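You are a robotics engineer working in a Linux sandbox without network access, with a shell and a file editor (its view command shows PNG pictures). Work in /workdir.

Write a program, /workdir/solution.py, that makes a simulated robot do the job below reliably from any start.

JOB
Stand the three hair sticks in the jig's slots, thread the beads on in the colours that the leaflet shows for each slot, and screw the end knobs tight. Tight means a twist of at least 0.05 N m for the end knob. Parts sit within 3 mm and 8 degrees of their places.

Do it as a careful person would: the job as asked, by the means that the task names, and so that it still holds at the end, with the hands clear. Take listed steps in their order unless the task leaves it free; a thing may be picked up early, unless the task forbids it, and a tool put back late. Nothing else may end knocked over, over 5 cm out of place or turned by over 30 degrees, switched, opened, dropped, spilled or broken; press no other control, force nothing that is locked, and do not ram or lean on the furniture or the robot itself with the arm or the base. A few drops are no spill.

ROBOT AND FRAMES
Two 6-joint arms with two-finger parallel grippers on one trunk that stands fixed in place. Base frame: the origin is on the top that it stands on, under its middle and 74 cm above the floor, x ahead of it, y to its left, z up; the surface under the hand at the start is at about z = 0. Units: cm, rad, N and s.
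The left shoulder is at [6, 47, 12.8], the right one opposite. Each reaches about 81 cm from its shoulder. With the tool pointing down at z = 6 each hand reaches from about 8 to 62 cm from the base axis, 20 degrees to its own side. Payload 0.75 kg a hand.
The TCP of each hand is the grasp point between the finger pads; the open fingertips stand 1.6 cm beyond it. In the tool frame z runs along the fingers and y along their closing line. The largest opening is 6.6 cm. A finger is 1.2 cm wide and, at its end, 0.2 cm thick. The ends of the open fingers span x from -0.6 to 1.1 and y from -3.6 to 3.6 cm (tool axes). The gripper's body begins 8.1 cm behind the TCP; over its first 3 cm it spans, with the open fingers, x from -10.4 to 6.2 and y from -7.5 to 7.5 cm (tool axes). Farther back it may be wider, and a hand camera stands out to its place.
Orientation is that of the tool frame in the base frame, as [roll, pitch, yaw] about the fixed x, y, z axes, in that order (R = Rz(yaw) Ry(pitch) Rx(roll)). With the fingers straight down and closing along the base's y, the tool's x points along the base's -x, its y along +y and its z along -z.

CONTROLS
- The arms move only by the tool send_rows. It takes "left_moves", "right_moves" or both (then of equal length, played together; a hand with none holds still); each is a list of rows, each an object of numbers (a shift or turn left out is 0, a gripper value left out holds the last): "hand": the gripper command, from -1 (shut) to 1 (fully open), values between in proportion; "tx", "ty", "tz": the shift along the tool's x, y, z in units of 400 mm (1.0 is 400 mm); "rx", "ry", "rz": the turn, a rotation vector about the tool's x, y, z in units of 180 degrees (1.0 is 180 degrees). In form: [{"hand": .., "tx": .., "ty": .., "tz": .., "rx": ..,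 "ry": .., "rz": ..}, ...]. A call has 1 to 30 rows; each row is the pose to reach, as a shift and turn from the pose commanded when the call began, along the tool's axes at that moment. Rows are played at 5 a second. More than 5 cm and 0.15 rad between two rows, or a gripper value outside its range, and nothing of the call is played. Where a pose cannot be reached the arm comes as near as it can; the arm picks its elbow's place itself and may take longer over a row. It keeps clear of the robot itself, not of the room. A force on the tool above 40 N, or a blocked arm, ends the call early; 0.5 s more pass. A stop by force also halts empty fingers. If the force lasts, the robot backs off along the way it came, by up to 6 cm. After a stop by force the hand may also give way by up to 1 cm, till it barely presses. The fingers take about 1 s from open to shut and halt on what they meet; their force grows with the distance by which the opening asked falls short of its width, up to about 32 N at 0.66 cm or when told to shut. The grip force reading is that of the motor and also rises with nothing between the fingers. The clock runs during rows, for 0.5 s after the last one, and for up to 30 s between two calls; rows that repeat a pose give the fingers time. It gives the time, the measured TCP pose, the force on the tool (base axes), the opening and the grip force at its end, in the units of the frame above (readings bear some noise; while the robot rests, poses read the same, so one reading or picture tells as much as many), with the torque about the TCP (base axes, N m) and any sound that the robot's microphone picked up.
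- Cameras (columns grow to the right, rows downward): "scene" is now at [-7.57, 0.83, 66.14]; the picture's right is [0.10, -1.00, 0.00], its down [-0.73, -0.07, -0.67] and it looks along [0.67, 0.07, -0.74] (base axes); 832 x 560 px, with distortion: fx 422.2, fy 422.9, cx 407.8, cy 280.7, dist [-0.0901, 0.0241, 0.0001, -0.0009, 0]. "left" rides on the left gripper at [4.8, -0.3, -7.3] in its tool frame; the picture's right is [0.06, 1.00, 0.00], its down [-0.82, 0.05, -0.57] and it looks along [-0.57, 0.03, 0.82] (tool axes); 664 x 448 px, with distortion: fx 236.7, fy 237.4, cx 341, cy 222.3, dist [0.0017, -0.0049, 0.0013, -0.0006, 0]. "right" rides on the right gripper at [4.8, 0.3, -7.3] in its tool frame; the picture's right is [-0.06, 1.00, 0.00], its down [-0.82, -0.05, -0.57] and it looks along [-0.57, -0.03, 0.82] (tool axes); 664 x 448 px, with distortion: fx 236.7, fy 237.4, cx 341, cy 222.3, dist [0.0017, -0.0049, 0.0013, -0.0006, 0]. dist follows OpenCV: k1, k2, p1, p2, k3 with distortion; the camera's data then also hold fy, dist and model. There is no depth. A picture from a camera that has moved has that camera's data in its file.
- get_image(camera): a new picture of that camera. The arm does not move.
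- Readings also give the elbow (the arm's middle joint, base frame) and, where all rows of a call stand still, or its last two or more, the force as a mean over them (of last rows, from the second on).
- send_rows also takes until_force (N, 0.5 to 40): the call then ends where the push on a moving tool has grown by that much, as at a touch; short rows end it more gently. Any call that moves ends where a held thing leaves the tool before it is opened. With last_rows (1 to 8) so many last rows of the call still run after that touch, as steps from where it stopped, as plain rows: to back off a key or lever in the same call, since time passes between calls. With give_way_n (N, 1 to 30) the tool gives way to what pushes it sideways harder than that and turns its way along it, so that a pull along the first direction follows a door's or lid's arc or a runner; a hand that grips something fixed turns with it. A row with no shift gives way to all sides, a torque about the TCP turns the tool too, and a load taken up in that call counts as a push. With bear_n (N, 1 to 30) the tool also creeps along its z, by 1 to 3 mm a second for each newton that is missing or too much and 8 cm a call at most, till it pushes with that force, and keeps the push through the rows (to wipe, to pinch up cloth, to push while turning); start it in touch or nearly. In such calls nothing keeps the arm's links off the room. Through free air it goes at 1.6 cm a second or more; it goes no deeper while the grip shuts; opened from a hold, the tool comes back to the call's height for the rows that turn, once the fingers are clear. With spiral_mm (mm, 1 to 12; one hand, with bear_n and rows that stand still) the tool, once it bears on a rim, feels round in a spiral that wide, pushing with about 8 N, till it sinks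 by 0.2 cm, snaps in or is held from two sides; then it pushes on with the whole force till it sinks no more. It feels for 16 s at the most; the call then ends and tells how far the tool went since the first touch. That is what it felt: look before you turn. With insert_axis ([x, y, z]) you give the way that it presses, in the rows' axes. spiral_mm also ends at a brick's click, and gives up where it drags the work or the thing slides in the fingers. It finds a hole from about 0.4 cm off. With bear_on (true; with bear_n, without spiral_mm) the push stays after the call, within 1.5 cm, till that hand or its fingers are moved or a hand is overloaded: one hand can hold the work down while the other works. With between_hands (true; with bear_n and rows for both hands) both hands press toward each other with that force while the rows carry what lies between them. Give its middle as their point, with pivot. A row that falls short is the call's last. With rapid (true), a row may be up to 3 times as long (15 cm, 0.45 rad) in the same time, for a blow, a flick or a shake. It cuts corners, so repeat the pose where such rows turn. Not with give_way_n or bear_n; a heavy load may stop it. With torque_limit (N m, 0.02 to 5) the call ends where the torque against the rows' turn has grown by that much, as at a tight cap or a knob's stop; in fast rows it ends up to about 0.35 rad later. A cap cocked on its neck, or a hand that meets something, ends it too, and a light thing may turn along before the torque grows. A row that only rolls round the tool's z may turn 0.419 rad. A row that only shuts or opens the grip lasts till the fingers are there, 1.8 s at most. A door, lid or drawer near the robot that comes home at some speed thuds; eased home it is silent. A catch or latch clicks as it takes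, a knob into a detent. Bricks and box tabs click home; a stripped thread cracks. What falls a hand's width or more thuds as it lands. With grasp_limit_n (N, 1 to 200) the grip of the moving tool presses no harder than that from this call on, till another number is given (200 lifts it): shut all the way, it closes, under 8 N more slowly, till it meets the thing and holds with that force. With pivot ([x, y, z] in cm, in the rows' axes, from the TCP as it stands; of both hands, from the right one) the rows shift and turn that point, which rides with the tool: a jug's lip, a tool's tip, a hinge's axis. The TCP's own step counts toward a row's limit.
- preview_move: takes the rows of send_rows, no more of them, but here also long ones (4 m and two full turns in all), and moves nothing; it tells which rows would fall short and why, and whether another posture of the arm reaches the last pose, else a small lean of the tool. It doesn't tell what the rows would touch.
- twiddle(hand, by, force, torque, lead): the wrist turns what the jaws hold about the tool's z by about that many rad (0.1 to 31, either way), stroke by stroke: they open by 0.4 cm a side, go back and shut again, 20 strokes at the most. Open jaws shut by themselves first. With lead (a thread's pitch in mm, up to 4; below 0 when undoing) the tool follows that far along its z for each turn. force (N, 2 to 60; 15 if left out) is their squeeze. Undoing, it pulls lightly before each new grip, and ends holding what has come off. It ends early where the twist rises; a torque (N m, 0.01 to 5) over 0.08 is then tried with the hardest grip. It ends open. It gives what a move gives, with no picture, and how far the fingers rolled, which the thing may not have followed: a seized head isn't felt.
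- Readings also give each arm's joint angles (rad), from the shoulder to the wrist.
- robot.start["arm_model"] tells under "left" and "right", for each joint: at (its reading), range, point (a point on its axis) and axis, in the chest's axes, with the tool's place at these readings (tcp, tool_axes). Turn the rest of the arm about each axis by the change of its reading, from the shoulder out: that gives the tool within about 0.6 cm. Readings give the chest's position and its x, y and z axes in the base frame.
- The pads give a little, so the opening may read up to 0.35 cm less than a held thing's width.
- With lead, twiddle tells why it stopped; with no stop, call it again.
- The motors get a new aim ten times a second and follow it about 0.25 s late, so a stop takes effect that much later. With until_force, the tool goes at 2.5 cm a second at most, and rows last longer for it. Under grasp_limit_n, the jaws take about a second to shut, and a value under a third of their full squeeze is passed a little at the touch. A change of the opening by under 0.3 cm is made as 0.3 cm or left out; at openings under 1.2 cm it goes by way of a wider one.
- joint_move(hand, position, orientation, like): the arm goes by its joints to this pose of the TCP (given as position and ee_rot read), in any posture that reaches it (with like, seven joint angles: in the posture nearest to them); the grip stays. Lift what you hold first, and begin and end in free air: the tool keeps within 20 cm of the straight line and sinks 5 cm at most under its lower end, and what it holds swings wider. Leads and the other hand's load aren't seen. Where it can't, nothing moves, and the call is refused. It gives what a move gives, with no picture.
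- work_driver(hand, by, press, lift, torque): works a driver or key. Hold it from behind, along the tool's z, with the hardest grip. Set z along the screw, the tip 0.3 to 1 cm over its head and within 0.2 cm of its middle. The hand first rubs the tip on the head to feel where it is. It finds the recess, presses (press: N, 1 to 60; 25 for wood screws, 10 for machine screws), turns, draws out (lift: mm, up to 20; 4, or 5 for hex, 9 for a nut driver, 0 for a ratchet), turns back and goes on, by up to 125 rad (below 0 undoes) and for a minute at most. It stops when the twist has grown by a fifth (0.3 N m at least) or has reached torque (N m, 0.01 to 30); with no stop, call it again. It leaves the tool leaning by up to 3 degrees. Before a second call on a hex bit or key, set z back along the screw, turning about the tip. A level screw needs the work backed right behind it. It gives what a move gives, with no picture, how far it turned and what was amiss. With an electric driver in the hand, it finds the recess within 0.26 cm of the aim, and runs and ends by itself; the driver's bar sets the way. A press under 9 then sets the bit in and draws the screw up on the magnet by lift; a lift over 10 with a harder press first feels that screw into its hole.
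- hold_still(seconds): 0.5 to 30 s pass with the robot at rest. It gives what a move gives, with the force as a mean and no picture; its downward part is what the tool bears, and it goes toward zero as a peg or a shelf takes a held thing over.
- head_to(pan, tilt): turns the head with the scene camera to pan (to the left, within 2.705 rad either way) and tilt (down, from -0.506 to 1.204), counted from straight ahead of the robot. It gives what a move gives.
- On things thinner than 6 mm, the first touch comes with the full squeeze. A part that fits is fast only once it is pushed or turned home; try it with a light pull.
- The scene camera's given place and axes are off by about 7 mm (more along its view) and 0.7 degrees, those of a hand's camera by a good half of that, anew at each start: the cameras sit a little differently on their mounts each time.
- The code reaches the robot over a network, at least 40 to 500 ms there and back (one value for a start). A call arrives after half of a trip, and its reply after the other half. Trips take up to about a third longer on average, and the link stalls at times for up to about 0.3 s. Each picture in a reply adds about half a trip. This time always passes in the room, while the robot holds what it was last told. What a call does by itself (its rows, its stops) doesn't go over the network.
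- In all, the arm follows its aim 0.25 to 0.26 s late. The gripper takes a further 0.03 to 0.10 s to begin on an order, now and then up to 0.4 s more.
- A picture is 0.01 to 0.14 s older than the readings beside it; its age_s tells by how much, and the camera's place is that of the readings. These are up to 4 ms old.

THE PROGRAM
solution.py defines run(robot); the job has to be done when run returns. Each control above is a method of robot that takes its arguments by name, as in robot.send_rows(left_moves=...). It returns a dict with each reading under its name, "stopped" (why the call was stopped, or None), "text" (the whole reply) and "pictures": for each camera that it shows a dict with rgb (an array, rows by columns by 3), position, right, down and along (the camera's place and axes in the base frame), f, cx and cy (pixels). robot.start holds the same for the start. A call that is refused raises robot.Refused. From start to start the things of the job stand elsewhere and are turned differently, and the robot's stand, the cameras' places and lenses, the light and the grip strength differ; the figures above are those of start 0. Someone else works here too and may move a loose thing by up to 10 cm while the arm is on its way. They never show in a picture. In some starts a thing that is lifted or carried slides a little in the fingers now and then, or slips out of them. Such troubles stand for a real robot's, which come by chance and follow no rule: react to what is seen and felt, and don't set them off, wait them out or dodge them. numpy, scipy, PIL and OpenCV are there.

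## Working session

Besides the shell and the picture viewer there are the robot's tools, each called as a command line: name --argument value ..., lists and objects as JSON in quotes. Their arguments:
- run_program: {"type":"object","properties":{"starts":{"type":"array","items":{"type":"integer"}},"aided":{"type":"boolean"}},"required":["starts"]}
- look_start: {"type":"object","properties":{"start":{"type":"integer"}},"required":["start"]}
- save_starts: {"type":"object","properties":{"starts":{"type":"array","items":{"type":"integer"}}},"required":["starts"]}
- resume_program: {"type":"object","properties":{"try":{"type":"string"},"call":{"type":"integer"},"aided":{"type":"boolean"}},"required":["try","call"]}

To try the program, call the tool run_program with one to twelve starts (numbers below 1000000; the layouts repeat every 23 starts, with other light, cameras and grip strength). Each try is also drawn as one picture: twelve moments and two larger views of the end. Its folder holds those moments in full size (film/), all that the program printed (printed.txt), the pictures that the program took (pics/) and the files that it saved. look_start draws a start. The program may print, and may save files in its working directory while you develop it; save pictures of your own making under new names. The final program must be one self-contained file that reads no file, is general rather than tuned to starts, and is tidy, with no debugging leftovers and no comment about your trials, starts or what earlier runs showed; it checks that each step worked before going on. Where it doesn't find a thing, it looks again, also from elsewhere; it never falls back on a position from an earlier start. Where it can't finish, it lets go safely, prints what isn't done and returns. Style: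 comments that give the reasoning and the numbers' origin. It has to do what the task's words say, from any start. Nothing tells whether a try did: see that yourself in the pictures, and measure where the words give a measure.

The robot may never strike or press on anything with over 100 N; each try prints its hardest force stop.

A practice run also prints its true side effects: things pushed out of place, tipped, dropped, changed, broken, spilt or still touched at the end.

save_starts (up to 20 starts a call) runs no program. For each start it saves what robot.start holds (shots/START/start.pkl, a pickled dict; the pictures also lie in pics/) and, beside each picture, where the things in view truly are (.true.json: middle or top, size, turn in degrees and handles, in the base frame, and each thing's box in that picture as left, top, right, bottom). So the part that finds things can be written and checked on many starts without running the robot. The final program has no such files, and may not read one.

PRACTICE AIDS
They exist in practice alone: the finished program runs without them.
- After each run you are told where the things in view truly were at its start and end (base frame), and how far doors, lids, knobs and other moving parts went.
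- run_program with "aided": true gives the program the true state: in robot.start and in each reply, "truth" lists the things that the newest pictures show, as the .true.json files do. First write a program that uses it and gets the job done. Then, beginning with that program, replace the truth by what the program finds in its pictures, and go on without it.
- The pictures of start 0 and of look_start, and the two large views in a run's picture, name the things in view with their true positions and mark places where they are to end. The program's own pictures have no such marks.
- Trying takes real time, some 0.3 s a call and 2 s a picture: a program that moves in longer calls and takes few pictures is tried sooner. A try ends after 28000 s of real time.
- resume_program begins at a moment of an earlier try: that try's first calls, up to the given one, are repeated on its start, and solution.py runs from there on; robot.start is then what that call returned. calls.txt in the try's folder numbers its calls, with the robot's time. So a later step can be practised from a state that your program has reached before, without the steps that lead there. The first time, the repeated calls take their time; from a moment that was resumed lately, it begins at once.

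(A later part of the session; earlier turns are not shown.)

```bash
cd /workdir; ls; wc -l src/*.py dev/*.py; cat src/s1_geom.py src/s2_view.py src/s3_arm.py
```

```text
dev
mont.py
pics
runs
shots
solution.py
src
start0
v
zoom.py
    88 src/s1_geom.py
   142 src/s2_view.py
   172 src/s3_arm.py
   254 src/s4_models.py
    67 src/s4b_find.py
    85 src/s5_calib.py
   101 src/s6_room.py
   137 src/s7_job.py
    55 src/s8_sticks.py
   110 src/s9_parts.py
    17 dev/a1.py
    31 dev/a2.py
    62 dev/a3.py
    10 dev/a4.py
    53 dev/a5.py
    16 dev/a6.py
    45 dev/arm.py
    80 dev/base.py
    40 dev/cal.py
    29 dev/e1.py
    27 dev/e2.py
    33 dev/e3.py
    25 dev/e4.py
    11 dev/f0.py
    52 dev/f1.py
    26 dev/f2.py
    22 dev/f3.py
    20 dev/f4.py
    26 dev/f5.py
    10 dev/f6.py
    20 dev/f7.py
     9 dev/g1.py
     7 dev/g2.py
    27 dev/g3.py
     5 dev/g4.py
    29 dev/g5.py
    20 dev/g6.py
     6 dev/g7.py
     8 dev/h1.py
    72 dev/harness.py
    50 dev/lib.py
   103 dev/vis.py
    25 dev/x1.py
    17 dev/x2.py
    29 dev/x3.py
    21 dev/x4.py
    12 dev/x5.py
    25 dev/x6.py
    24 dev/x7.py
    11 dev/x8.py
  2366 total
import itertools

import cv2
import numpy as np
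from scipy import ndimage
from scipy.optimize import least_squares
from scipy.spatial import ConvexHull
from scipy.spatial.transform import Rotation

cv2.setNumThreads(1)


class Trouble(Exception):
    """A step did not work out; the text says which."""


# ---------------------------------------------------------------- geometry
# Lengths are in cm and angles in rad. A pose is a 4 x 4 matrix.

UP = np.array([0.0, 0.0, 1.0])
FINGERS_DOWN = np.diag([-1.0, 1.0, -1.0])


def turn(vector):
    return cv2.Rodrigues(np.asarray(vector, float))[0]


def turn_vector(matrix):
    return Rotation.from_matrix(matrix[:3, :3]).as_rotvec()


def pose(rotation=np.eye(3), position=(0, 0, 0)):
    result = np.eye(4)
    result[:3, :3], result[:3, 3] = rotation, position
    return result


def inverse(frame):
    return pose(frame[:3, :3].T, -frame[:3, :3].T @ frame[:3, 3])


def apply(frame, points):
    return np.asarray(points, float) @ frame[:3, :3].T + frame[:3, 3]


def nudge(six):
    """The pose for a shift (first three numbers) and a turn vector (last three)."""
    return pose(turn(six[3:6]), six[:3])


def six_of(frame):
    return np.r_[frame[:3, 3], turn_vector(frame)]


def flat(x, y, yaw, z=0.0):
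    return pose(turn([0, 0, yaw]), (x, y, z))


def moved(frame, shift):
    return pose(frame[:3, :3], frame[:3, 3] + shift)


def pointing_down(position, yaw=0.0, tilt=0.0):
    """A tool pose with the fingers down; tilt swings their tips away from the camera's side."""
    return pose(turn([0, 0, yaw]) @ turn([0, -tilt, 0]) @ FINGERS_DOWN, position)


def norm(vectors):
    return np.linalg.norm(vectors, axis=-1)


def unit(vectors):
    vectors = np.asarray(vectors, float)
    return vectors / (norm(vectors)[..., None] + 1e-12)


def swing(source, target):
    """The shortest turn that takes one direction to another."""
    axis = np.cross(unit(source), unit(target))
    return turn(unit(axis) * np.arctan2(norm(axis), unit(source) @ unit(target)))


def wrap(angle, period=2 * np.pi):
    return (angle + period / 2) % period - period / 2


def heading(vector):
    return np.arctan2(vector[1], vector[0])


# ---------------------------------------------------------------- pictures and edge fitting

STEP = 0.5      # px between the samples of a profile across an edge
RANDOM = np.random.default_rng(0)


def sample(image, pixels):
    grid = np.asarray(pixels, np.float32).reshape(len(pixels), -1, 2)
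    values = cv2.remap(image, grid[..., 0], grid[..., 1], cv2.INTER_LINEAR, borderMode=cv2.BORDER_REPLICATE)
    return values.reshape(np.shape(pixels)[:-1] + image.shape[2:])


class View:
    """A picture with its lens. camera is its best known pose, free marks what no finger hides."""

    def __init__(self, picture):
        self.image = np.asarray(picture["rgb"], np.float32)
        self.focal = np.array([picture["f"], picture.get("fy", picture["f"])])
        self.centre = np.array([picture["cx"], picture["cy"]])
        self.distortion = np.array(picture.get("dist", np.zeros(5)), float)
        axes = np.transpose([picture["right"], picture["down"], picture["along"]])
        self.camera = pose(Rotation.from_matrix(axes).as_matrix(), picture["position"])
        self.free = np.pad(np.ones(np.subtract(self.image.shape[:2], 4), np.uint8), 2)

    def project(self, points, frame=None):
        """Pixels of points; frame is their pose in the camera (default: they are in the base frame)."""
        points = apply(inverse(self.camera) if frame is None else frame, points)
        x, y = np.moveaxis(points[..., :2] / np.maximum(points[..., 2:], 0.3), -1, 0)
        k1, k2, p1, p2, k3 = self.distortion
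        r = np.minimum(x * x + y * y, 4)
        scale = 1 + r * (k1 + r * (k2 + r * k3))
        return np.stack([x * scale + 2 * p1 * x * y + p2 * (r + 2 * x * x),
                         y * scale + 2 * p2 * x * y + p1 * (r + 2 * y * y)], -1) * self.focal + self.centre

    def ray(self, pixel):
        """The direction of a pixel in the camera's axes."""
        lens = np.array([[self.focal[0], 0, self.centre[0]], [0, self.focal[1], self.centre[1]], [0, 0, 1]])
        return unit(np.r_[cv2.undistortPoints(np.reshape(pixel, (1, 1, 2)).astype(float), lens,
                                              self.distortion).ravel(), 1])

    def on_level(self, pixel, z):
        ray = self.camera[:3, :3] @ self.ray(pixel)
        return self.camera[:3, 3] + ray * (z - self.camera[2, 3]) / ray[2]

    def shows(self, pixels):
        return sample(self.free, np.clip(pixels, -9, 9999)) > 0

    def profiles(self, pixels, normals, reach):
        """Offsets along the normals, the colours there, and how fast these change."""
        offsets = np.arange(-int(reach / STEP) - 4, int(reach / STEP) + 5) * STEP
        line = pixels[:, None] + offsets[:, None] * normals[:, None]
        along = normals[:, None, ::-1] * [-1, 1]
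        colours = sum(sample(self.image, line + k * along) for k in (-1, 0, 1)) / 3
        return offsets[1:-1], colours[:, 1:-1], norm(colours[:, 2:] - colours[:, :-2])


def nearest_edges(offsets, strength, reach):
    """Each profile's best edge near offset 0, to a fraction of a pixel, and its strength."""
    peak = strength >= ndimage.maximum_filter1d(strength, 3, axis=1)
    best = np.clip((peak * np.sqrt(strength) * np.exp(-0.5 * (offsets / reach) ** 2)).argmax(1), 2, len(offsets) - 3)
    around = np.take_along_axis(strength, best[:, None] + np.arange(-2, 3), 1)
    weights = np.maximum(around - 0.4 * around[:, 2:3], 0) + 1e-6
    return offsets[best] + STEP * (weights @ np.arange(-2, 3)) / weights.sum(1), around[:, 2]


def along_lines(view, frame, starts, ends, spacing):
    """Points about spacing px apart on straight edges, with their pixels and normals."""
    starts, ends = np.asarray(starts, float), np.asarray(ends, float)
    run = view.project(ends, frame) - view.project(starts, frame)
    length = np.r_[0, np.cumsum(np.minimum(norm(run), 600))]
    at = np.arange(spacing / 2, length[-1], spacing)
    edge = np.searchsorted(length, at) - 1
    share = (at - length[edge]) / np.diff(length)[edge]
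    points = starts[edge] + (ends - starts)[edge] * share[:, None]
    return points, view.project(points, frame), unit(run[edge, ::-1] * [1, -1])


def pixel_motion(view, frame, points, normals):
    """How far each point moves along its normal for each of the six motions of the frame."""
    still = view.project(points, frame)
    return np.stack([((view.project(points, frame @ nudge(motion)) - still) * normals).sum(1) / 1e-4
                     for motion in np.eye(6) * 1e-4], 1)


def search_motion(offsets, evidence, motion, centre, spread):
    """The motion that puts most points on edges: random trials, narrowing down on the best."""
    trials = centre + RANDOM.normal(size=(3000, 6)) * spread
    rows = np.arange(len(evidence))
    for blur in (2.5, 2, 1.5, 1, 0.7, 0.5):
        smooth = ndimage.gaussian_filter1d(evidence, blur / STEP, axis=1, mode="constant")
        smooth[:, [0, -1]] = 0
        index = np.clip((trials @ motion.T - offsets[0]) / STEP + 0.5, 0, len(offsets) - 1).astype(int)
        score = smooth[rows, index].mean(1) - 0.004 * (((trials - centre) / (spread + 1e-9)) ** 2).sum(1)
        elite = trials[np.argsort(-score)[:40]]
        a, b, c = elite[RANDOM.integers(40, size=(3, 1000))]
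        trials = np.vstack([elite, a + 0.5 * (b - c) + 0.02 * RANDOM.normal(size=(1000, 6)) * spread])
    return elite[0]


class Fit:
    """Moves a frame, along its own axes and within spread, till a model's edges lie on the pictures'.

    sights pairs each view with its camera's pose in the frame's parent. edges(view, frame in
    the camera) gives points, pixels and outward normals. Wide reaches are searched, narrow
    ones refined. With pivot, spread is about that pose instead of the frame. support is the
    share of the points that end on an edge."""

    def __init__(self, edges, sights, frame, spread, reaches=(8, 3, 1.5, 1.5), cue=None, pivot=None):
        self.frame, self.support, self.count = frame, 0.0, 0
        lever = np.eye(4) if pivot is None else inverse(frame) @ pivot
        spread = np.asarray(spread, float) + 1e-6
        for reach in reaches:
            parts = []
            for view, camera in sights:
                local = inverse(camera) @ self.frame
                points, pixels, normals = edges(view, local)
                if len(points):
                    offsets, colours, strength = view.profiles(pixels, normals, reach)
                    parts.append((points, pixels, normals, strength * (cue(colours) if cue else 1),
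                                  pixel_motion(view, local @ lever, apply(inverse(lever), points), normals)))
            if sum(len(part[0]) for part in parts) < 12:
                self.support, self.count = 0.0, 0
                return
            self.points, pixels, self.normals, strength, motion = (np.concatenate(x) for x in zip(*parts))
            back = six_of(inverse(self.frame @ lever) @ frame @ lever)
            if reach > 3:
                step = search_motion(offsets, strength / (strength + 30), motion, back, spread)
                self.frame = self.frame @ lever @ nudge(step) @ inverse(lever)
                continue
            found, strength = nearest_edges(offsets, strength, reach)
            step = np.zeros(6)
            for scale in (reach, reach / 2, reach / 3, reach / 3):
                # Neighbouring points err together, so one counts as good to 1 px only.
                weights = strength ** 2 / (strength ** 2 + 12 ** 2) / (1 + ((found - motion @ step) / scale) ** 2) ** 2
                self.information = motion.T * weights @ motion + np.diag(spread ** -2)
                step = np.linalg.solve(self.information, motion.T * weights @ found + back / spread ** 2)
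            self.frame = self.frame @ lever @ nudge(step) @ inverse(lever)
            self.good = (np.abs(found - motion @ step) < 0.7) & (strength > 8)
            self.pixels = pixels + found[:, None] * self.normals
            self.support, self.count = self.good.mean(), self.good.sum()


# ---------------------------------------------------------------- the arms

JOINTS = [0, 1, 3, 4, 5, 6]     # of the seven readings the third is a joint with no range
FULL_OPENING = 6.6
WRIST_TO_TCP = 20.1             # from the arm model
LEAST_ELBOW = 0.6               # the elbow is straight at 0.2; nearer to that, poses get touchy


class Arm:
    """One arm, driven in joint space so that friction and zero errors can be allowed for."""

    def __init__(self, robot, side):
        self.robot, self.side = robot, side
        model, chest = robot.start["arm_model"][side], np.array(robot.start["chest position"])
        self.model_angles = np.array(model["at"])[JOINTS]
        self.limits = np.array(model["range"])[JOINTS]
        self.points = np.array(model["point"])[JOINTS] + chest
        self.axes = unit(np.array(model["axis"])[JOINTS])
        self.model_tool = pose(Rotation.from_matrix(np.transpose(model["tool_axes"])).as_matrix(),
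                               np.array(model["tcp"]) + chest)
        self.shoulder = self.points[1]
        self.zero = np.zeros(6)             # true joint angle minus its reading
        self.shift = np.zeros(3)            # the arm's place relative to where the head saw the jig
        self.mount = np.eye(4)              # the hand camera in the tool frame
        # Each joint rests short of its command by  offset + friction * (sign of its last motion).
        # Both are tracked by a Kalman filter; the first guesses are typical readings, in mrad.
        self.lag = np.array([[0, 0, 0, 0, 0, 0], [3, 11, 8.5, 10, 3.5, 3]]).T / 1000
        self.lag_cov = np.array([np.diag(v) ** 2 for v in zip([3, 10, 10, 4, 5, 3], [1.5, 4, 3, 4, 2, 1.5])]) / 1e6
        self.read(robot.start)
        self.command, self.in_step = self.q.copy(), False

    # -- kinematics

    def chain(self, q):
        """Joint axes, points on them, and the tool's pose at the true angles q."""
        rotation, shift, axes, points = np.eye(3), np.zeros(3), np.empty((6, 3)), np.empty((6, 3))
        for i in range(6):
            axes[i], points[i] = rotation @ self.axes[i], rotation @ self.points[i] + shift
            step = turn(axes[i] * (q[i] - self.model_angles[i]))
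            rotation, shift = step @ rotation, step @ (shift - points[i]) + points[i]
        return axes, points, pose(rotation, shift) @ self.model_tool

    def invert(self, goal, q):
        """Damped Newton steps from q; a turn of 1 rad counts as 20 cm."""
        for _ in range(30):
            axes, points, tool = self.chain(q)
            error = np.r_[goal[:3, 3] - tool[:3, 3], 20 * turn_vector(goal[:3, :3] @ tool[:3, :3].T)]
            if norm(error) < 1e-3:
                return q, True
            jacobian = np.vstack([np.cross(axes, tool[:3, 3] - points).T, 20 * axes.T])
            step = np.linalg.solve(jacobian.T @ jacobian + 0.01 * np.eye(6), jacobian.T @ error)
            q = q + step * min(1, 0.4 / np.abs(step).max())
        return q, False

    def tool(self, q=None):
        return moved(self.chain((self.q if q is None else q) + self.zero)[2], self.shift)

    def solve(self, goal, near=None):
        """The readings at which the tool is truly at goal (elbow up), or None if out of reach."""
        goal = moved(goal, -self.shift)
        wrist = goal[:3, 3] - WRIST_TO_TCP * goal[:3, 2] - self.shoulder
        if not 12 < norm(wrist) < 60:
            return None
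        if near is None:
            bend = 2 * np.arccos(norm(wrist) / 60.6)            # both links are 30.3 long
            lift = np.pi / 2 - np.arcsin(wrist[2] / norm(wrist)) - bend / 2
            near = np.array([-heading(wrist), lift - 0.2, bend + 0.2, 0, np.pi - lift - bend, 0])
            near[5] = wrap(near[0] + heading(goal[:3, 1]) - np.pi / 2)
        q, found = self.invert(goal, near + self.zero)
        q = q - self.zero
        inside = np.all(q > self.limits[:, 0] + 0.08) and np.all(q < self.limits[:, 1] - 0.08)
        return q if found and inside and q[2] > LEAST_ELBOW else None

    # -- talking to the robot

    def read(self, reply):
        """The pose is read more finely than the angles, so the angles are refined from it."""
        self.reply = reply
        tool = pose(Rotation.from_euler("xyz", reply[self.side + "_ee_rot"]).as_matrix(),
                    reply[self.side + "_position"])
        self.q = self.invert(tool, np.array(reply[self.side + "_joint angles"])[JOINTS])[0]
        self.width = reply[self.side + "_gripper_width"]
        self.squeeze = reply[self.side + "_grasp_force"]

    def get_in_step(self):
        """Rows count from the commanded pose, which is not reported; an absolute move fixes it."""
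        self.command = self.q + self.lag[:, 0]
        tool = self.chain(self.command)[2]
        self.read(self.robot.joint_move(
            hand=self.side, position=tool[:3, 3].tolist(), like=np.insert(self.command, 2, 0).tolist(),
            orientation=Rotation.from_matrix(tool[:3, :3]).as_euler("xyz").tolist()))
        self.in_step = True

    def send(self, commands, opening=None, **options):
        """Plays joint commands as rows, 30 to a call. Returns whether all were played."""
        for first in range(0, len(commands), 30):
            origin, rows = inverse(self.chain(self.command)[2]), []
            for q in commands[first:first + 30]:
                row = six_of(origin @ self.chain(q)[2]) / [40, 40, 40, np.pi, np.pi, np.pi]
                rows.append(dict(zip(("tx", "ty", "tz", "rx", "ry", "rz"), row.tolist())))
                if opening is not None:
                    rows[-1]["hand"] = float(2 * opening / FULL_OPENING - 1)
            self.read(self.robot.send_rows(**{self.side + "_moves": rows}, **options))
            self.command = q
            if self.reply["stopped"]:           # after a stop the measured pose is the commanded one
                self.command, self.in_step = self.q.copy(), False
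                return False
        return True

    def follow(self, path, speed=3.0, free=True, **options):
        """Runs through joint readings at up to speed cm a row, easing in and out.

        In free air the lag that is left at the end trains the friction model."""
        path = np.vstack([self.q, path])
        tools = [self.tool(q) for q in path]
        steps = [six_of(inverse(a) @ b) for a, b in zip(tools, tools[1:])]
        rows = np.r_[0, np.cumsum([max(norm(s[:3]) / speed, norm(s[3:]) / min(0.11, speed / 12), 1e-6)
                                   for s in steps])]
        pace = np.ones(int(np.ceil(rows[-1])) + 1)
        pace[0], pace[-1] = 0.6, 0.4
        commands, last, run = [], self.q, np.zeros(6)
        for at in np.cumsum(pace) * rows[-1] / pace.sum():
            q = np.array([np.interp(at, rows, path[:, j]) for j in range(6)])
            run = np.where((q - last) * run > 0, run + q - last, q - last)
            commands.append(q + self.lag[:, 0] + self.lag[:, 1] * np.clip(run / 0.001, -1, 1))
            last = q
        done = self.send(commands + commands[-1:], **options)
        travel = norm((self.q - path[0])[:5])
        # The offsets come from gravity, so they drift as the posture changes, most in the big joints.
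        self.lag_cov[:, 0, 0] += (np.array([5, 40, 40, 5, 20, 3]) / 1000 * travel) ** 2 + 3e-4 ** 2
        for j in range(6):
            if done and free and min(abs(run[j]), np.abs(self.q[j] - path[:, j]).max()) > 0.002:
                seen = np.array([1, np.sign(run[j])])
                gain = self.lag_cov[j] @ seen / (seen @ self.lag_cov[j] @ seen + 0.002 ** 2)
                self.lag[j] += gain * (self.command[j] - self.q[j] - seen @ self.lag[j])
                self.lag_cov[j] -= np.outer(gain, seen @ self.lag_cov[j])
        return done

    def straight(self, goal, q=None):
        """Joint readings along the straight line to goal, or None if it leaves the reach."""
        q = self.q if q is None else q
        start, path = self.tool(q), []
        six = six_of(inverse(start) @ goal)
        count = int(max(norm(six[:3]) / 1.5, norm(six[3:]) / 0.15)) + 1
        for k in range(1, count + 1):
            q = self.solve(start @ nudge(six * k / count), q)
            if q is None:
                return None
            path.append(q)
        return path

    def go(self, goal, **options):
        path = self.straight(goal)
        if path is None:
            raise Trouble(f"the {self.side} hand cannot reach {goal[:3, 3].round(1)}")
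        return self.follow(path, **options)

    def miss(self, goal):
        """Where the tool is relative to goal, along goal's axes."""
        return (inverse(goal) @ self.tool())[:3, 3]

    def reach(self, goal, tolerance, speed=0.6):
        """A move in free air that is repeated while friction leaves it short."""
        for _ in range(4):
            self.go(goal, speed=speed)
            if np.all(np.abs(self.miss(goal)) < tolerance):
                break

    def grip(self, opening, **options):
        self.send([self.command] * 2, opening, **options)
```

```bash
cd /workdir; cat src/s4_models.py src/s4b_find.py
```

```text
# ---------------------------------------------------------------- what the things look like
# Sizes were measured in calibrated pictures of the kit and of the hand.

PLATE = np.array([4.15, 9.44, 1.33])        # the jig's plate: half depth, half length, top
BLOCK = np.array([1.59, 8.18, 5.6])         # the block on it
SLOTS = (5.8, 0.0, -5.8)                    # y of slots 1, 2 and 3, marked by as many red dots
DOTS = np.array([(-2.89, y, PLATE[2]) for y in (5.8, 0.45, -0.45, -4.9, -5.8, -6.7)])
FINGERTIP = 1.6                             # beyond the TCP


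def ring(radius, z, count=32, phase=0.0):
    angle = phase + np.arange(count) * 2 * np.pi / count
    return np.c_[radius * np.cos(angle), radius * np.sin(angle), np.full(count, z)]


def rectangle(x, y, z):
    return np.array([(-x, -y, z), (x, -y, z), (x, y, z), (-x, y, z)])


def select(keep, *arrays):
    return tuple(array[keep] for array in arrays)


def finger_corners(opening, side):
    """Near and far corner of a fingertip, its inner edge's far end, and its outer edge's two ends."""
    corners = np.array([(0.79, 0, FINGERTIP), (-0.19, 0, FINGERTIP), (-2.62, 0.68, -5),
                        (0.79, 0.2, FINGERTIP), (1.61, 1.97, -2.5)])
    return (corners + [0, opening / 2, 0]) * [1, side, 1]


def finger_edges(opening):
    def edges(view, frame):
        starts, ends = [], []
        for side in (-1, 1):
            near, far, inner, tip, outer = finger_corners(opening, side)
            for a, b, share in ((near, far, 0.85), (far, inner, 0.6), (tip, outer, 0.7)):
                starts.append(a + 0.1 * (b - a))
                ends.append(a + share * (b - a))
        return along_lines(view, frame, starts, ends, 3)
    return edges


def mask_fingers(view, mount, opening):
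    """Blanks each finger and the round boss at its root."""
    root = np.array([(2, 2.3, -5), (2, 0.7, -5.5), (-3.2, 0.8, -6.5), (-3.2, 4, -7.5), (2.5, 4, -7.5)])
    boss = np.vstack([ring(1.1, y, 12)[:, [0, 2, 1]] + [1.85, 0, -5.45] for y in (0.7, 2.6)])
    for side in (-1, 1):
        base, bulge = ((cloud + [0, opening / 2, 0]) * [1, side, 1] for cloud in (root, boss))
        for cloud in (np.vstack([finger_corners(opening, side), base]), bulge):
            hull = cv2.convexHull(np.round(view.project(cloud, inverse(mount))).astype(np.int32))
            cv2.fillConvexPoly(view.free, hull, 0)
    view.free = cv2.erode(view.free, np.ones((3, 3), np.uint8))


def jig_edges(view, frame):
    """The jig's clean edges: where a side face shows, the edge above it is too faint to use."""
    eye = inverse(frame)[:3, 3]
    facing = np.array([-eye[1], eye[0], eye[1], -eye[0]])
    loops = [(rectangle(*PLATE), facing < PLATE[[1, 0, 1, 0]]),
             (rectangle(*BLOCK), facing < BLOCK[[1, 0, 1, 0]] - 0.5),
             (rectangle(*BLOCK[:2], PLATE[2]), facing > BLOCK[[1, 0, 1, 0]] + 2)]
    starts = np.vstack([loop[use] for loop, use in loops])
    ends = np.vstack([np.roll(loop, -1, 0)[use] for loop, use in loops])
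    spacing = 1300 / norm(eye) / 15
    dots = [ring(0.286, 0, 12) + dot for dot in DOTS]
    parts = (along_lines(view, frame, starts, ends, spacing),
             along_lines(view, frame, np.vstack(dots), np.vstack([np.roll(d, -1, 0) for d in dots]), spacing / 2))
    points, pixels, normals = (np.concatenate(x) for x in zip(*parts))
    towards = eye - points + 1e-9
    low, high = ((BLOCK - 0.03) * [-1, -1, 0] - points) / towards, (BLOCK - 0.03 - points) / towards
    behind_block = np.maximum(np.minimum(low, high).max(1), 0) < np.maximum(low, high).min(1)
    clear = view.shows(pixels + 2 * normals) & view.shows(pixels - 2 * normals)
    return select(~behind_block & clear, points, pixels, normals)


def from_above(view, z, box, cell):
    """The picture redrawn on the level z over box (x0, x1, y0, y1), and where it is seen."""
    x, y = np.meshgrid(np.arange(box[0], box[1], cell), np.arange(box[2], box[3], cell), indexing="ij")
    points = apply(inverse(view.camera), np.stack([x, y, np.full_like(x, z)], -1))
    pixels = view.project(points, np.eye(4))
    return sample(view.image, pixels), view.shows(pixels) & (norm(points[..., :2]) < 2 * points[..., 2])


def blurred(image, sigma):
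    return cv2.GaussianBlur(np.float32(image), (0, 0), sigma)


def shifted(image, cells):
    return cv2.warpAffine(image, np.float32([[1, 0, -cells[1]], [0, 1, -cells[0]]]), image.shape[1::-1])


def find_jig(view, box, yaws):
    """Looks for the six red dots together with the three dark slots. Gives a score to 1 and a pose."""
    cell = 0.15
    plate, seen = from_above(view, PLATE[2], box, cell)
    red = blurred(np.log((plate[..., 0] + 20) / (plate[..., 1] + 20)), 1.3)
    red = np.float32(np.clip(cv2.morphologyEx(red, cv2.MORPH_TOPHAT, np.ones((9, 9))) / 0.3, 0, 1) * seen)
    block, seen = from_above(view, BLOCK[2], box, cell)
    dark = cv2.morphologyEx(blurred(np.log(block[..., 0] + 20), 1.5), cv2.MORPH_BLACKHAT, np.ones((11, 11)))
    dark = cv2.dilate(np.float32(np.clip(dark / 0.5, 0, 1) * seen), np.ones((7, 7)))
    near_red, best = cv2.dilate(red, np.ones((3, 3))), (-1, None)
    for yaw in yaws:
        rotation = turn([0, 0, yaw]) / cell
        dots = [shifted(near_red, rotation @ dot) for dot in DOTS]
        slots = [shifted(dark, rotation @ [0, y, 0]) for y in SLOTS]
        gaps = np.max([shifted(red, rotation @ [DOTS[0, 0], y, 0]) for y in (-3, 3, 4.5, 7.1)], 0)
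        score = blurred((np.mean(dots, 0) + np.min(dots, 0) + np.mean(slots, 0) + np.min(slots, 0)) / 4 - gaps / 2, 1)
        i, j = np.unravel_index(score.argmax(), score.shape)
        if score[i, j] > best[0]:
            best = score[i, j], flat(box[0] + i * cell, box[2] + j * cell, yaw)
    return best


def solid_edges(pieces, rims=(), spacing=2.0, held=False):
    """Edges of a thing made of convex pieces (point clouds, nearest first) and of rims on it.

    A rim is (loop, how many of the pieces can hide it). Fingers lie behind what they hold."""
    def edges(view, frame):
        parts, hulls = [], []

        def add(loop, hiders):
            points, pixels, normals = along_lines(view, frame, loop, np.roll(loop, -1, 0), spacing)
            keep = np.all((pixels > 3) & (pixels < np.subtract(view.image.shape[1::-1], 4)), 1)
            if not held and len(points):
                keep &= view.shows(pixels)
            for hull in hiders:
                outward = unit((np.roll(hull, -1, 0) - hull)[:, ::-1] * [1, -1])
                keep &= (pixels @ outward.T - (hull * outward).sum(1)).max(1) > 1
            parts.append(select(keep, points, pixels, normals))

        for cloud in pieces:
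            pixels = view.project(cloud, frame)
            order = cv2.convexHull(np.float32(pixels), returnPoints=False).ravel()
            add(cloud[order], hulls)
            hulls.append(pixels[order])
        for loop, hiders in rims:
            add(loop, hulls[:hiders])
        return tuple(np.concatenate(x) for x in zip(*parts))
    return edges


def lathe(*profile):
    return np.vstack([ring(radius, z) for radius, z in profile])


# A hair stick has its origin at the blade's point, z along it and y across the flat blade.
COLLAR = 9.8                                # the middle of the brass collar, which is 1 cm high
STICK_LENGTH = 15.5
BRASS_WORK = [lathe((0.19, 14.93), (0.19, 15.36), (0.08, STICK_LENGTH)),
              lathe((0.182, 10.3), (0.182, 14.93)), lathe((0.58, 9.3), (0.58, 10.3))]
BLADE = np.vstack([rectangle(0.05, 0.08, 0), rectangle(0.15, 0.4, 1), rectangle(0.15, 0.4, 9.3)])
COLLAR_RIM = [(ring(0.58, 10.3), 2)]
RACK_PITCH, RACK_FLOOR = 4.75, 0.8
SHEET = np.array([42.4, 30.2])              # a leaflet's card; it leans back by 30 degrees
MAT_BLUE = np.array([0.8, 1.0, 1.2])        # the mat's mean red and blue against its green


def white_balance(view, jig):
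    """Gains that take out a camera's colour cast, judged by the blue mat round the jig."""
    x, y = jig[:2, 3]
    top, seen = from_above(view, 0, (x - 14, x + 13, y - 24, y + 24), 0.5)
    colour = np.median(top[seen & (top[..., 2] > 1.1 * top[..., 0])], 0)
    return np.float32(MAT_BLUE * colour[1] / colour)


def brassiness(colours):
    """0 to 1: brass holds far less blue than even wood in shadow."""
    return np.clip((np.log((colours[..., 0] + colours[..., 1] + 12) / (2 * colours[..., 2] + 12)) - 0.75) / 0.4, 0, 1)


def brass_inside(colours):
    return 0.1 + np.roll(ndimage.uniform_filter1d(brassiness(colours), 5, axis=1), 4, 1)


def find_rack(view, box):
    """Three brass collars in a row, each with its pin above and its dark blade below."""
    cell = 0.15

    def level(z, measure, slack):
        image, seen = from_above(view, z, box, cell)
        return cv2.dilate(blurred(measure(image) * seen, 1.2), np.ones((slack, slack)))

    def darkness(image):
        return np.clip(1.6 - image.max(2) / 90, 0, 1)

    collar = level(RACK_FLOOR + COLLAR, brassiness, 3)
    stick = collar * (1 + np.mean([level(z, brassiness, 5) for z in (13, 14, 15)], 0)
                      + np.mean([level(z, darkness, 5) for z in (6.5, 7.5, 8.5)], 0)) / 3
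    best = -1, None
    for yaw in np.radians(range(-90, 90, 2)):
        step = turn([0, 0, yaw])[:, 0] * RACK_PITCH / cell
        three = [shifted(np.float32(stick), k * step) for k in (-1, 0, 1)]
        score = blurred(np.min(three, 0) + np.mean(three, 0), 1.5) / 2
        i, j = np.unravel_index(score.argmax(), score.shape)
        if score[i, j] > best[0]:
            best = score[i, j], flat(box[0] + i * cell, box[2] + j * cell, yaw)
    return best


def on_sheet(across, up):
    """Points of a leaflet in its frame, from cm to the reader's right of its middle and cm up it."""
    across, up = np.broadcast_arrays(across, up)
    return np.stack([up * np.sin(np.pi / 6), -across, up * np.cos(np.pi / 6)], -1)


def sheet_edges(view, frame):
    corners = on_sheet(np.array([-1, 1, 1, -1]) * SHEET[0] / 2, np.array([0, 0, 1, 1]) * SHEET[1])
    points, pixels, normals = along_lines(view, frame, np.roll(corners, -1, 0), corners, 4)
    return select(view.shows(pixels), points, pixels, normals)


def paper_inside(colours):
    white = colours.min(2)
    return np.clip((np.roll(white, 5, 1) - np.roll(white, -5, 1)) / 25, 0, 1)


def find_leaflet(view, near):
    fit = Fit(sheet_edges, [(view, view.camera)], near, [2, 3, 0, 0, 0, 0.05], (30, 12, 5, 3), paper_inside)
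    return Fit(sheet_edges, [(view, view.camera)], fit.frame, [0.3] * 3 + [0.01] * 3, (3, 2, 1.5), paper_inside)


def prism(sides, radius, bevel, corner):
    """A bead with flat sides, one of them facing y, with bevelled edges and cut corners."""
    return np.array([turn([0, 0, 2 * np.pi * k / sides]) @ (sign * (r * np.tan(np.pi / sides) - corner), r, z)
                     for r, z in ((radius - bevel, -0.6), (radius, bevel - 0.6), (radius, 0.6 - bevel), (radius - bevel, 0.6))
                     for k in range(sides) for sign in (-1, 1)])


# Beads and knobs have z along the hole and their origin 0.6 above the foot, half a bead's height.
BEAD = 1.2
BARREL = lathe((0.55, -0.6), (0.77, -0.45), (0.81, -0.25), (0.81, 0.25), (0.77, 0.45), (0.55, 0.6))
KNOB = lathe((0.62, -0.6), (0.72, -0.5), (0.72, 0.27), (0.64, 0.5), (0.48, 0.7), (0.25, 0.85), (0.05, 0.9))
# For each kind: its outline, its width between the fingers and the number of its flat sides.
SHAPES = {"white": (BARREL, 1.6, 0), "pink": (BARREL, 1.6, 0), "yellow": (BARREL, 1.6, 0),
          "green": (prism(4, 0.725, 0.095, 0.125), 1.4, 4), "blue": (prism(6, 0.76, 0.075, 0), 1.5, 6),
          "knob": (KNOB, 1.4, 0)}


class Part:
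    """A bead or a knob. frame is in the base frame, or in the tool's while the part is held."""

    def __init__(self, kind, frame):
        self.kind, self.frame = kind, frame
        self.outline, self.width, self.sides = SHAPES[kind]

    def edges(self, held=False):
        def visible(view, frame):
            eye = unit(inverse(frame)[:3, 3])
            end = np.sign(eye[2])
            holed = abs(eye[2]) > 0.55 and (self.kind != "knob" or end < 0)
            return solid_edges([self.outline], [(ring(0.258, 0.46 * end), 0)] * int(holed), 1.5, held)(view, frame)
        return visible


# ---------------------------------------------------------------- finding beads and knobs

WORK_AREA, CELL = (3, 63, -27, 57), 0.2
# Each kind's log(red / green) and log(blue / green) after white balance, and how much they vary.
HUES = {"white": (0.01, -0.06, 0.07, 0.10), "pink": (0.58, 0.2, 0.2, 0.13), "yellow": (0.13, -0.85, 0.08, 0.3),
        "knob": (0.27, -0.8, 0.08, 0.28), "green": (-0.6, -0.52, 0.2, 0.16), "blue": (-0.4, 0.5, 0.13, 0.09)}


def tones(colours):
    """Two measures of hue, which light and shade change little, and one of brightness."""
    red, green, blue = np.moveaxis(np.log(colours + 8), -1, 0)
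    return np.stack([red - green, blue - green, 0.5 * np.log(colours.mean(-1) + 8)], -1)


def likeness(tone, kind):
    hue = HUES[kind]
    return np.exp(-0.25 * (((tone[..., :2] - hue[:2]) / hue[2:]) ** 2).sum(-1))


def part_scores(view, tall_things):
    """For each kind a map of spots of its colour and size, and a map of how well the view shows them."""
    top, seen = from_above(view, 0.8, WORK_AREA, CELL)
    eye, corner = view.camera[:3, 3], np.array(WORK_AREA[::2])
    seen = np.uint8(seen)
    for cloud in tall_things:
        shadow = eye[:2] + (cloud[:, :2] - eye[:2]) * (eye[2] - 0.8) / np.maximum(eye[2] - cloud[:, 2:], 2)
        cv2.fillConvexPoly(seen, cv2.convexHull(np.int32((shadow - corner)[:, ::-1] / CELL)), 0)
    cells = np.stack(np.indices(seen.shape, np.float32), -1)
    slant = (cells * CELL + corner - eye[:2]) / (eye[2] - 0.8)
    tone = tones(blurred(top, 0.6))

    def at(offset):
        return sample(tone, (cells + offset / CELL)[..., ::-1])

    # Rings inside, just outside and well outside a bead's outline, which a slanted view draws out.
    inner, outer, far = (np.array([at(radius * way + share * slant * (unit(slant) @ way)[..., None])
                                   for way in ring(1, 0, 12)[:, :2]])
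                         for radius, share in ((0.5, 0.2), (1.08, 0.65), (1.7, 0.65)))
    hue_gap, light_gap = norm((inner - outer)[..., :2]), np.maximum(inner - outer, 0)[..., 2]
    # One side in twelve may match its background by chance. White stands out by its brightness too.
    coloured, white = (np.clip(np.partition(gap, 1, axis=0)[1] / 0.2 - 0.25, 0, 1)
                       for gap in (hue_gap, np.hypot(hue_gap, light_gap)))
    overflow = np.median(norm((outer - far)[..., :2]), 0) / (np.median(norm((inner - far)[..., :2]), 0) + 0.05)
    own = np.median(inner, 0)
    hole = np.clip((own - at(0.3 * slant))[..., 2] / 0.08, 0, 1)
    cues = {"white": white, "yellow": coloured * (0.7 + 0.3 * hole), "knob": coloured * (1 - 0.4 * hole)}
    scores = [cues.get(kind, coloured) * likeness(own, kind) * np.clip(2 - 4 * overflow, 0, 1) for kind in HUES]
    pixels_per_cm = view.focal[0] / eye[2] / (1 + norm(slant) ** 2)
    return np.float32(scores), cv2.erode(seen, np.ones((9, 9))) * np.clip(pixels_per_cm - 2.5, 0, 7)


def find_parts(views, tall_things):
    """Parts on which the views agree, the surest first."""
    total, weight = 0, 0
    for view in views:
        scores, quality = part_scores(view, tall_things)
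        total = total + np.array([cv2.dilate(score, np.ones((3, 3))) for score in scores]) * quality
        weight = weight + quality
    total, parts = np.array([blurred(score / (weight + 0.5), 1.2) for score in total]), []
    while total.max() > 0.25:
        kind, i, j = np.unravel_index(total.argmax(), total.shape)
        parts.append(Part(list(HUES)[kind], flat(WORK_AREA[0] + i * CELL, WORK_AREA[2] + j * CELL, 0, BEAD / 2)))
        parts[-1].score = total.max()
        total[:, max(i - 7, 0):i + 8, max(j - 7, 0):j + 8] = 0
    return parts
```

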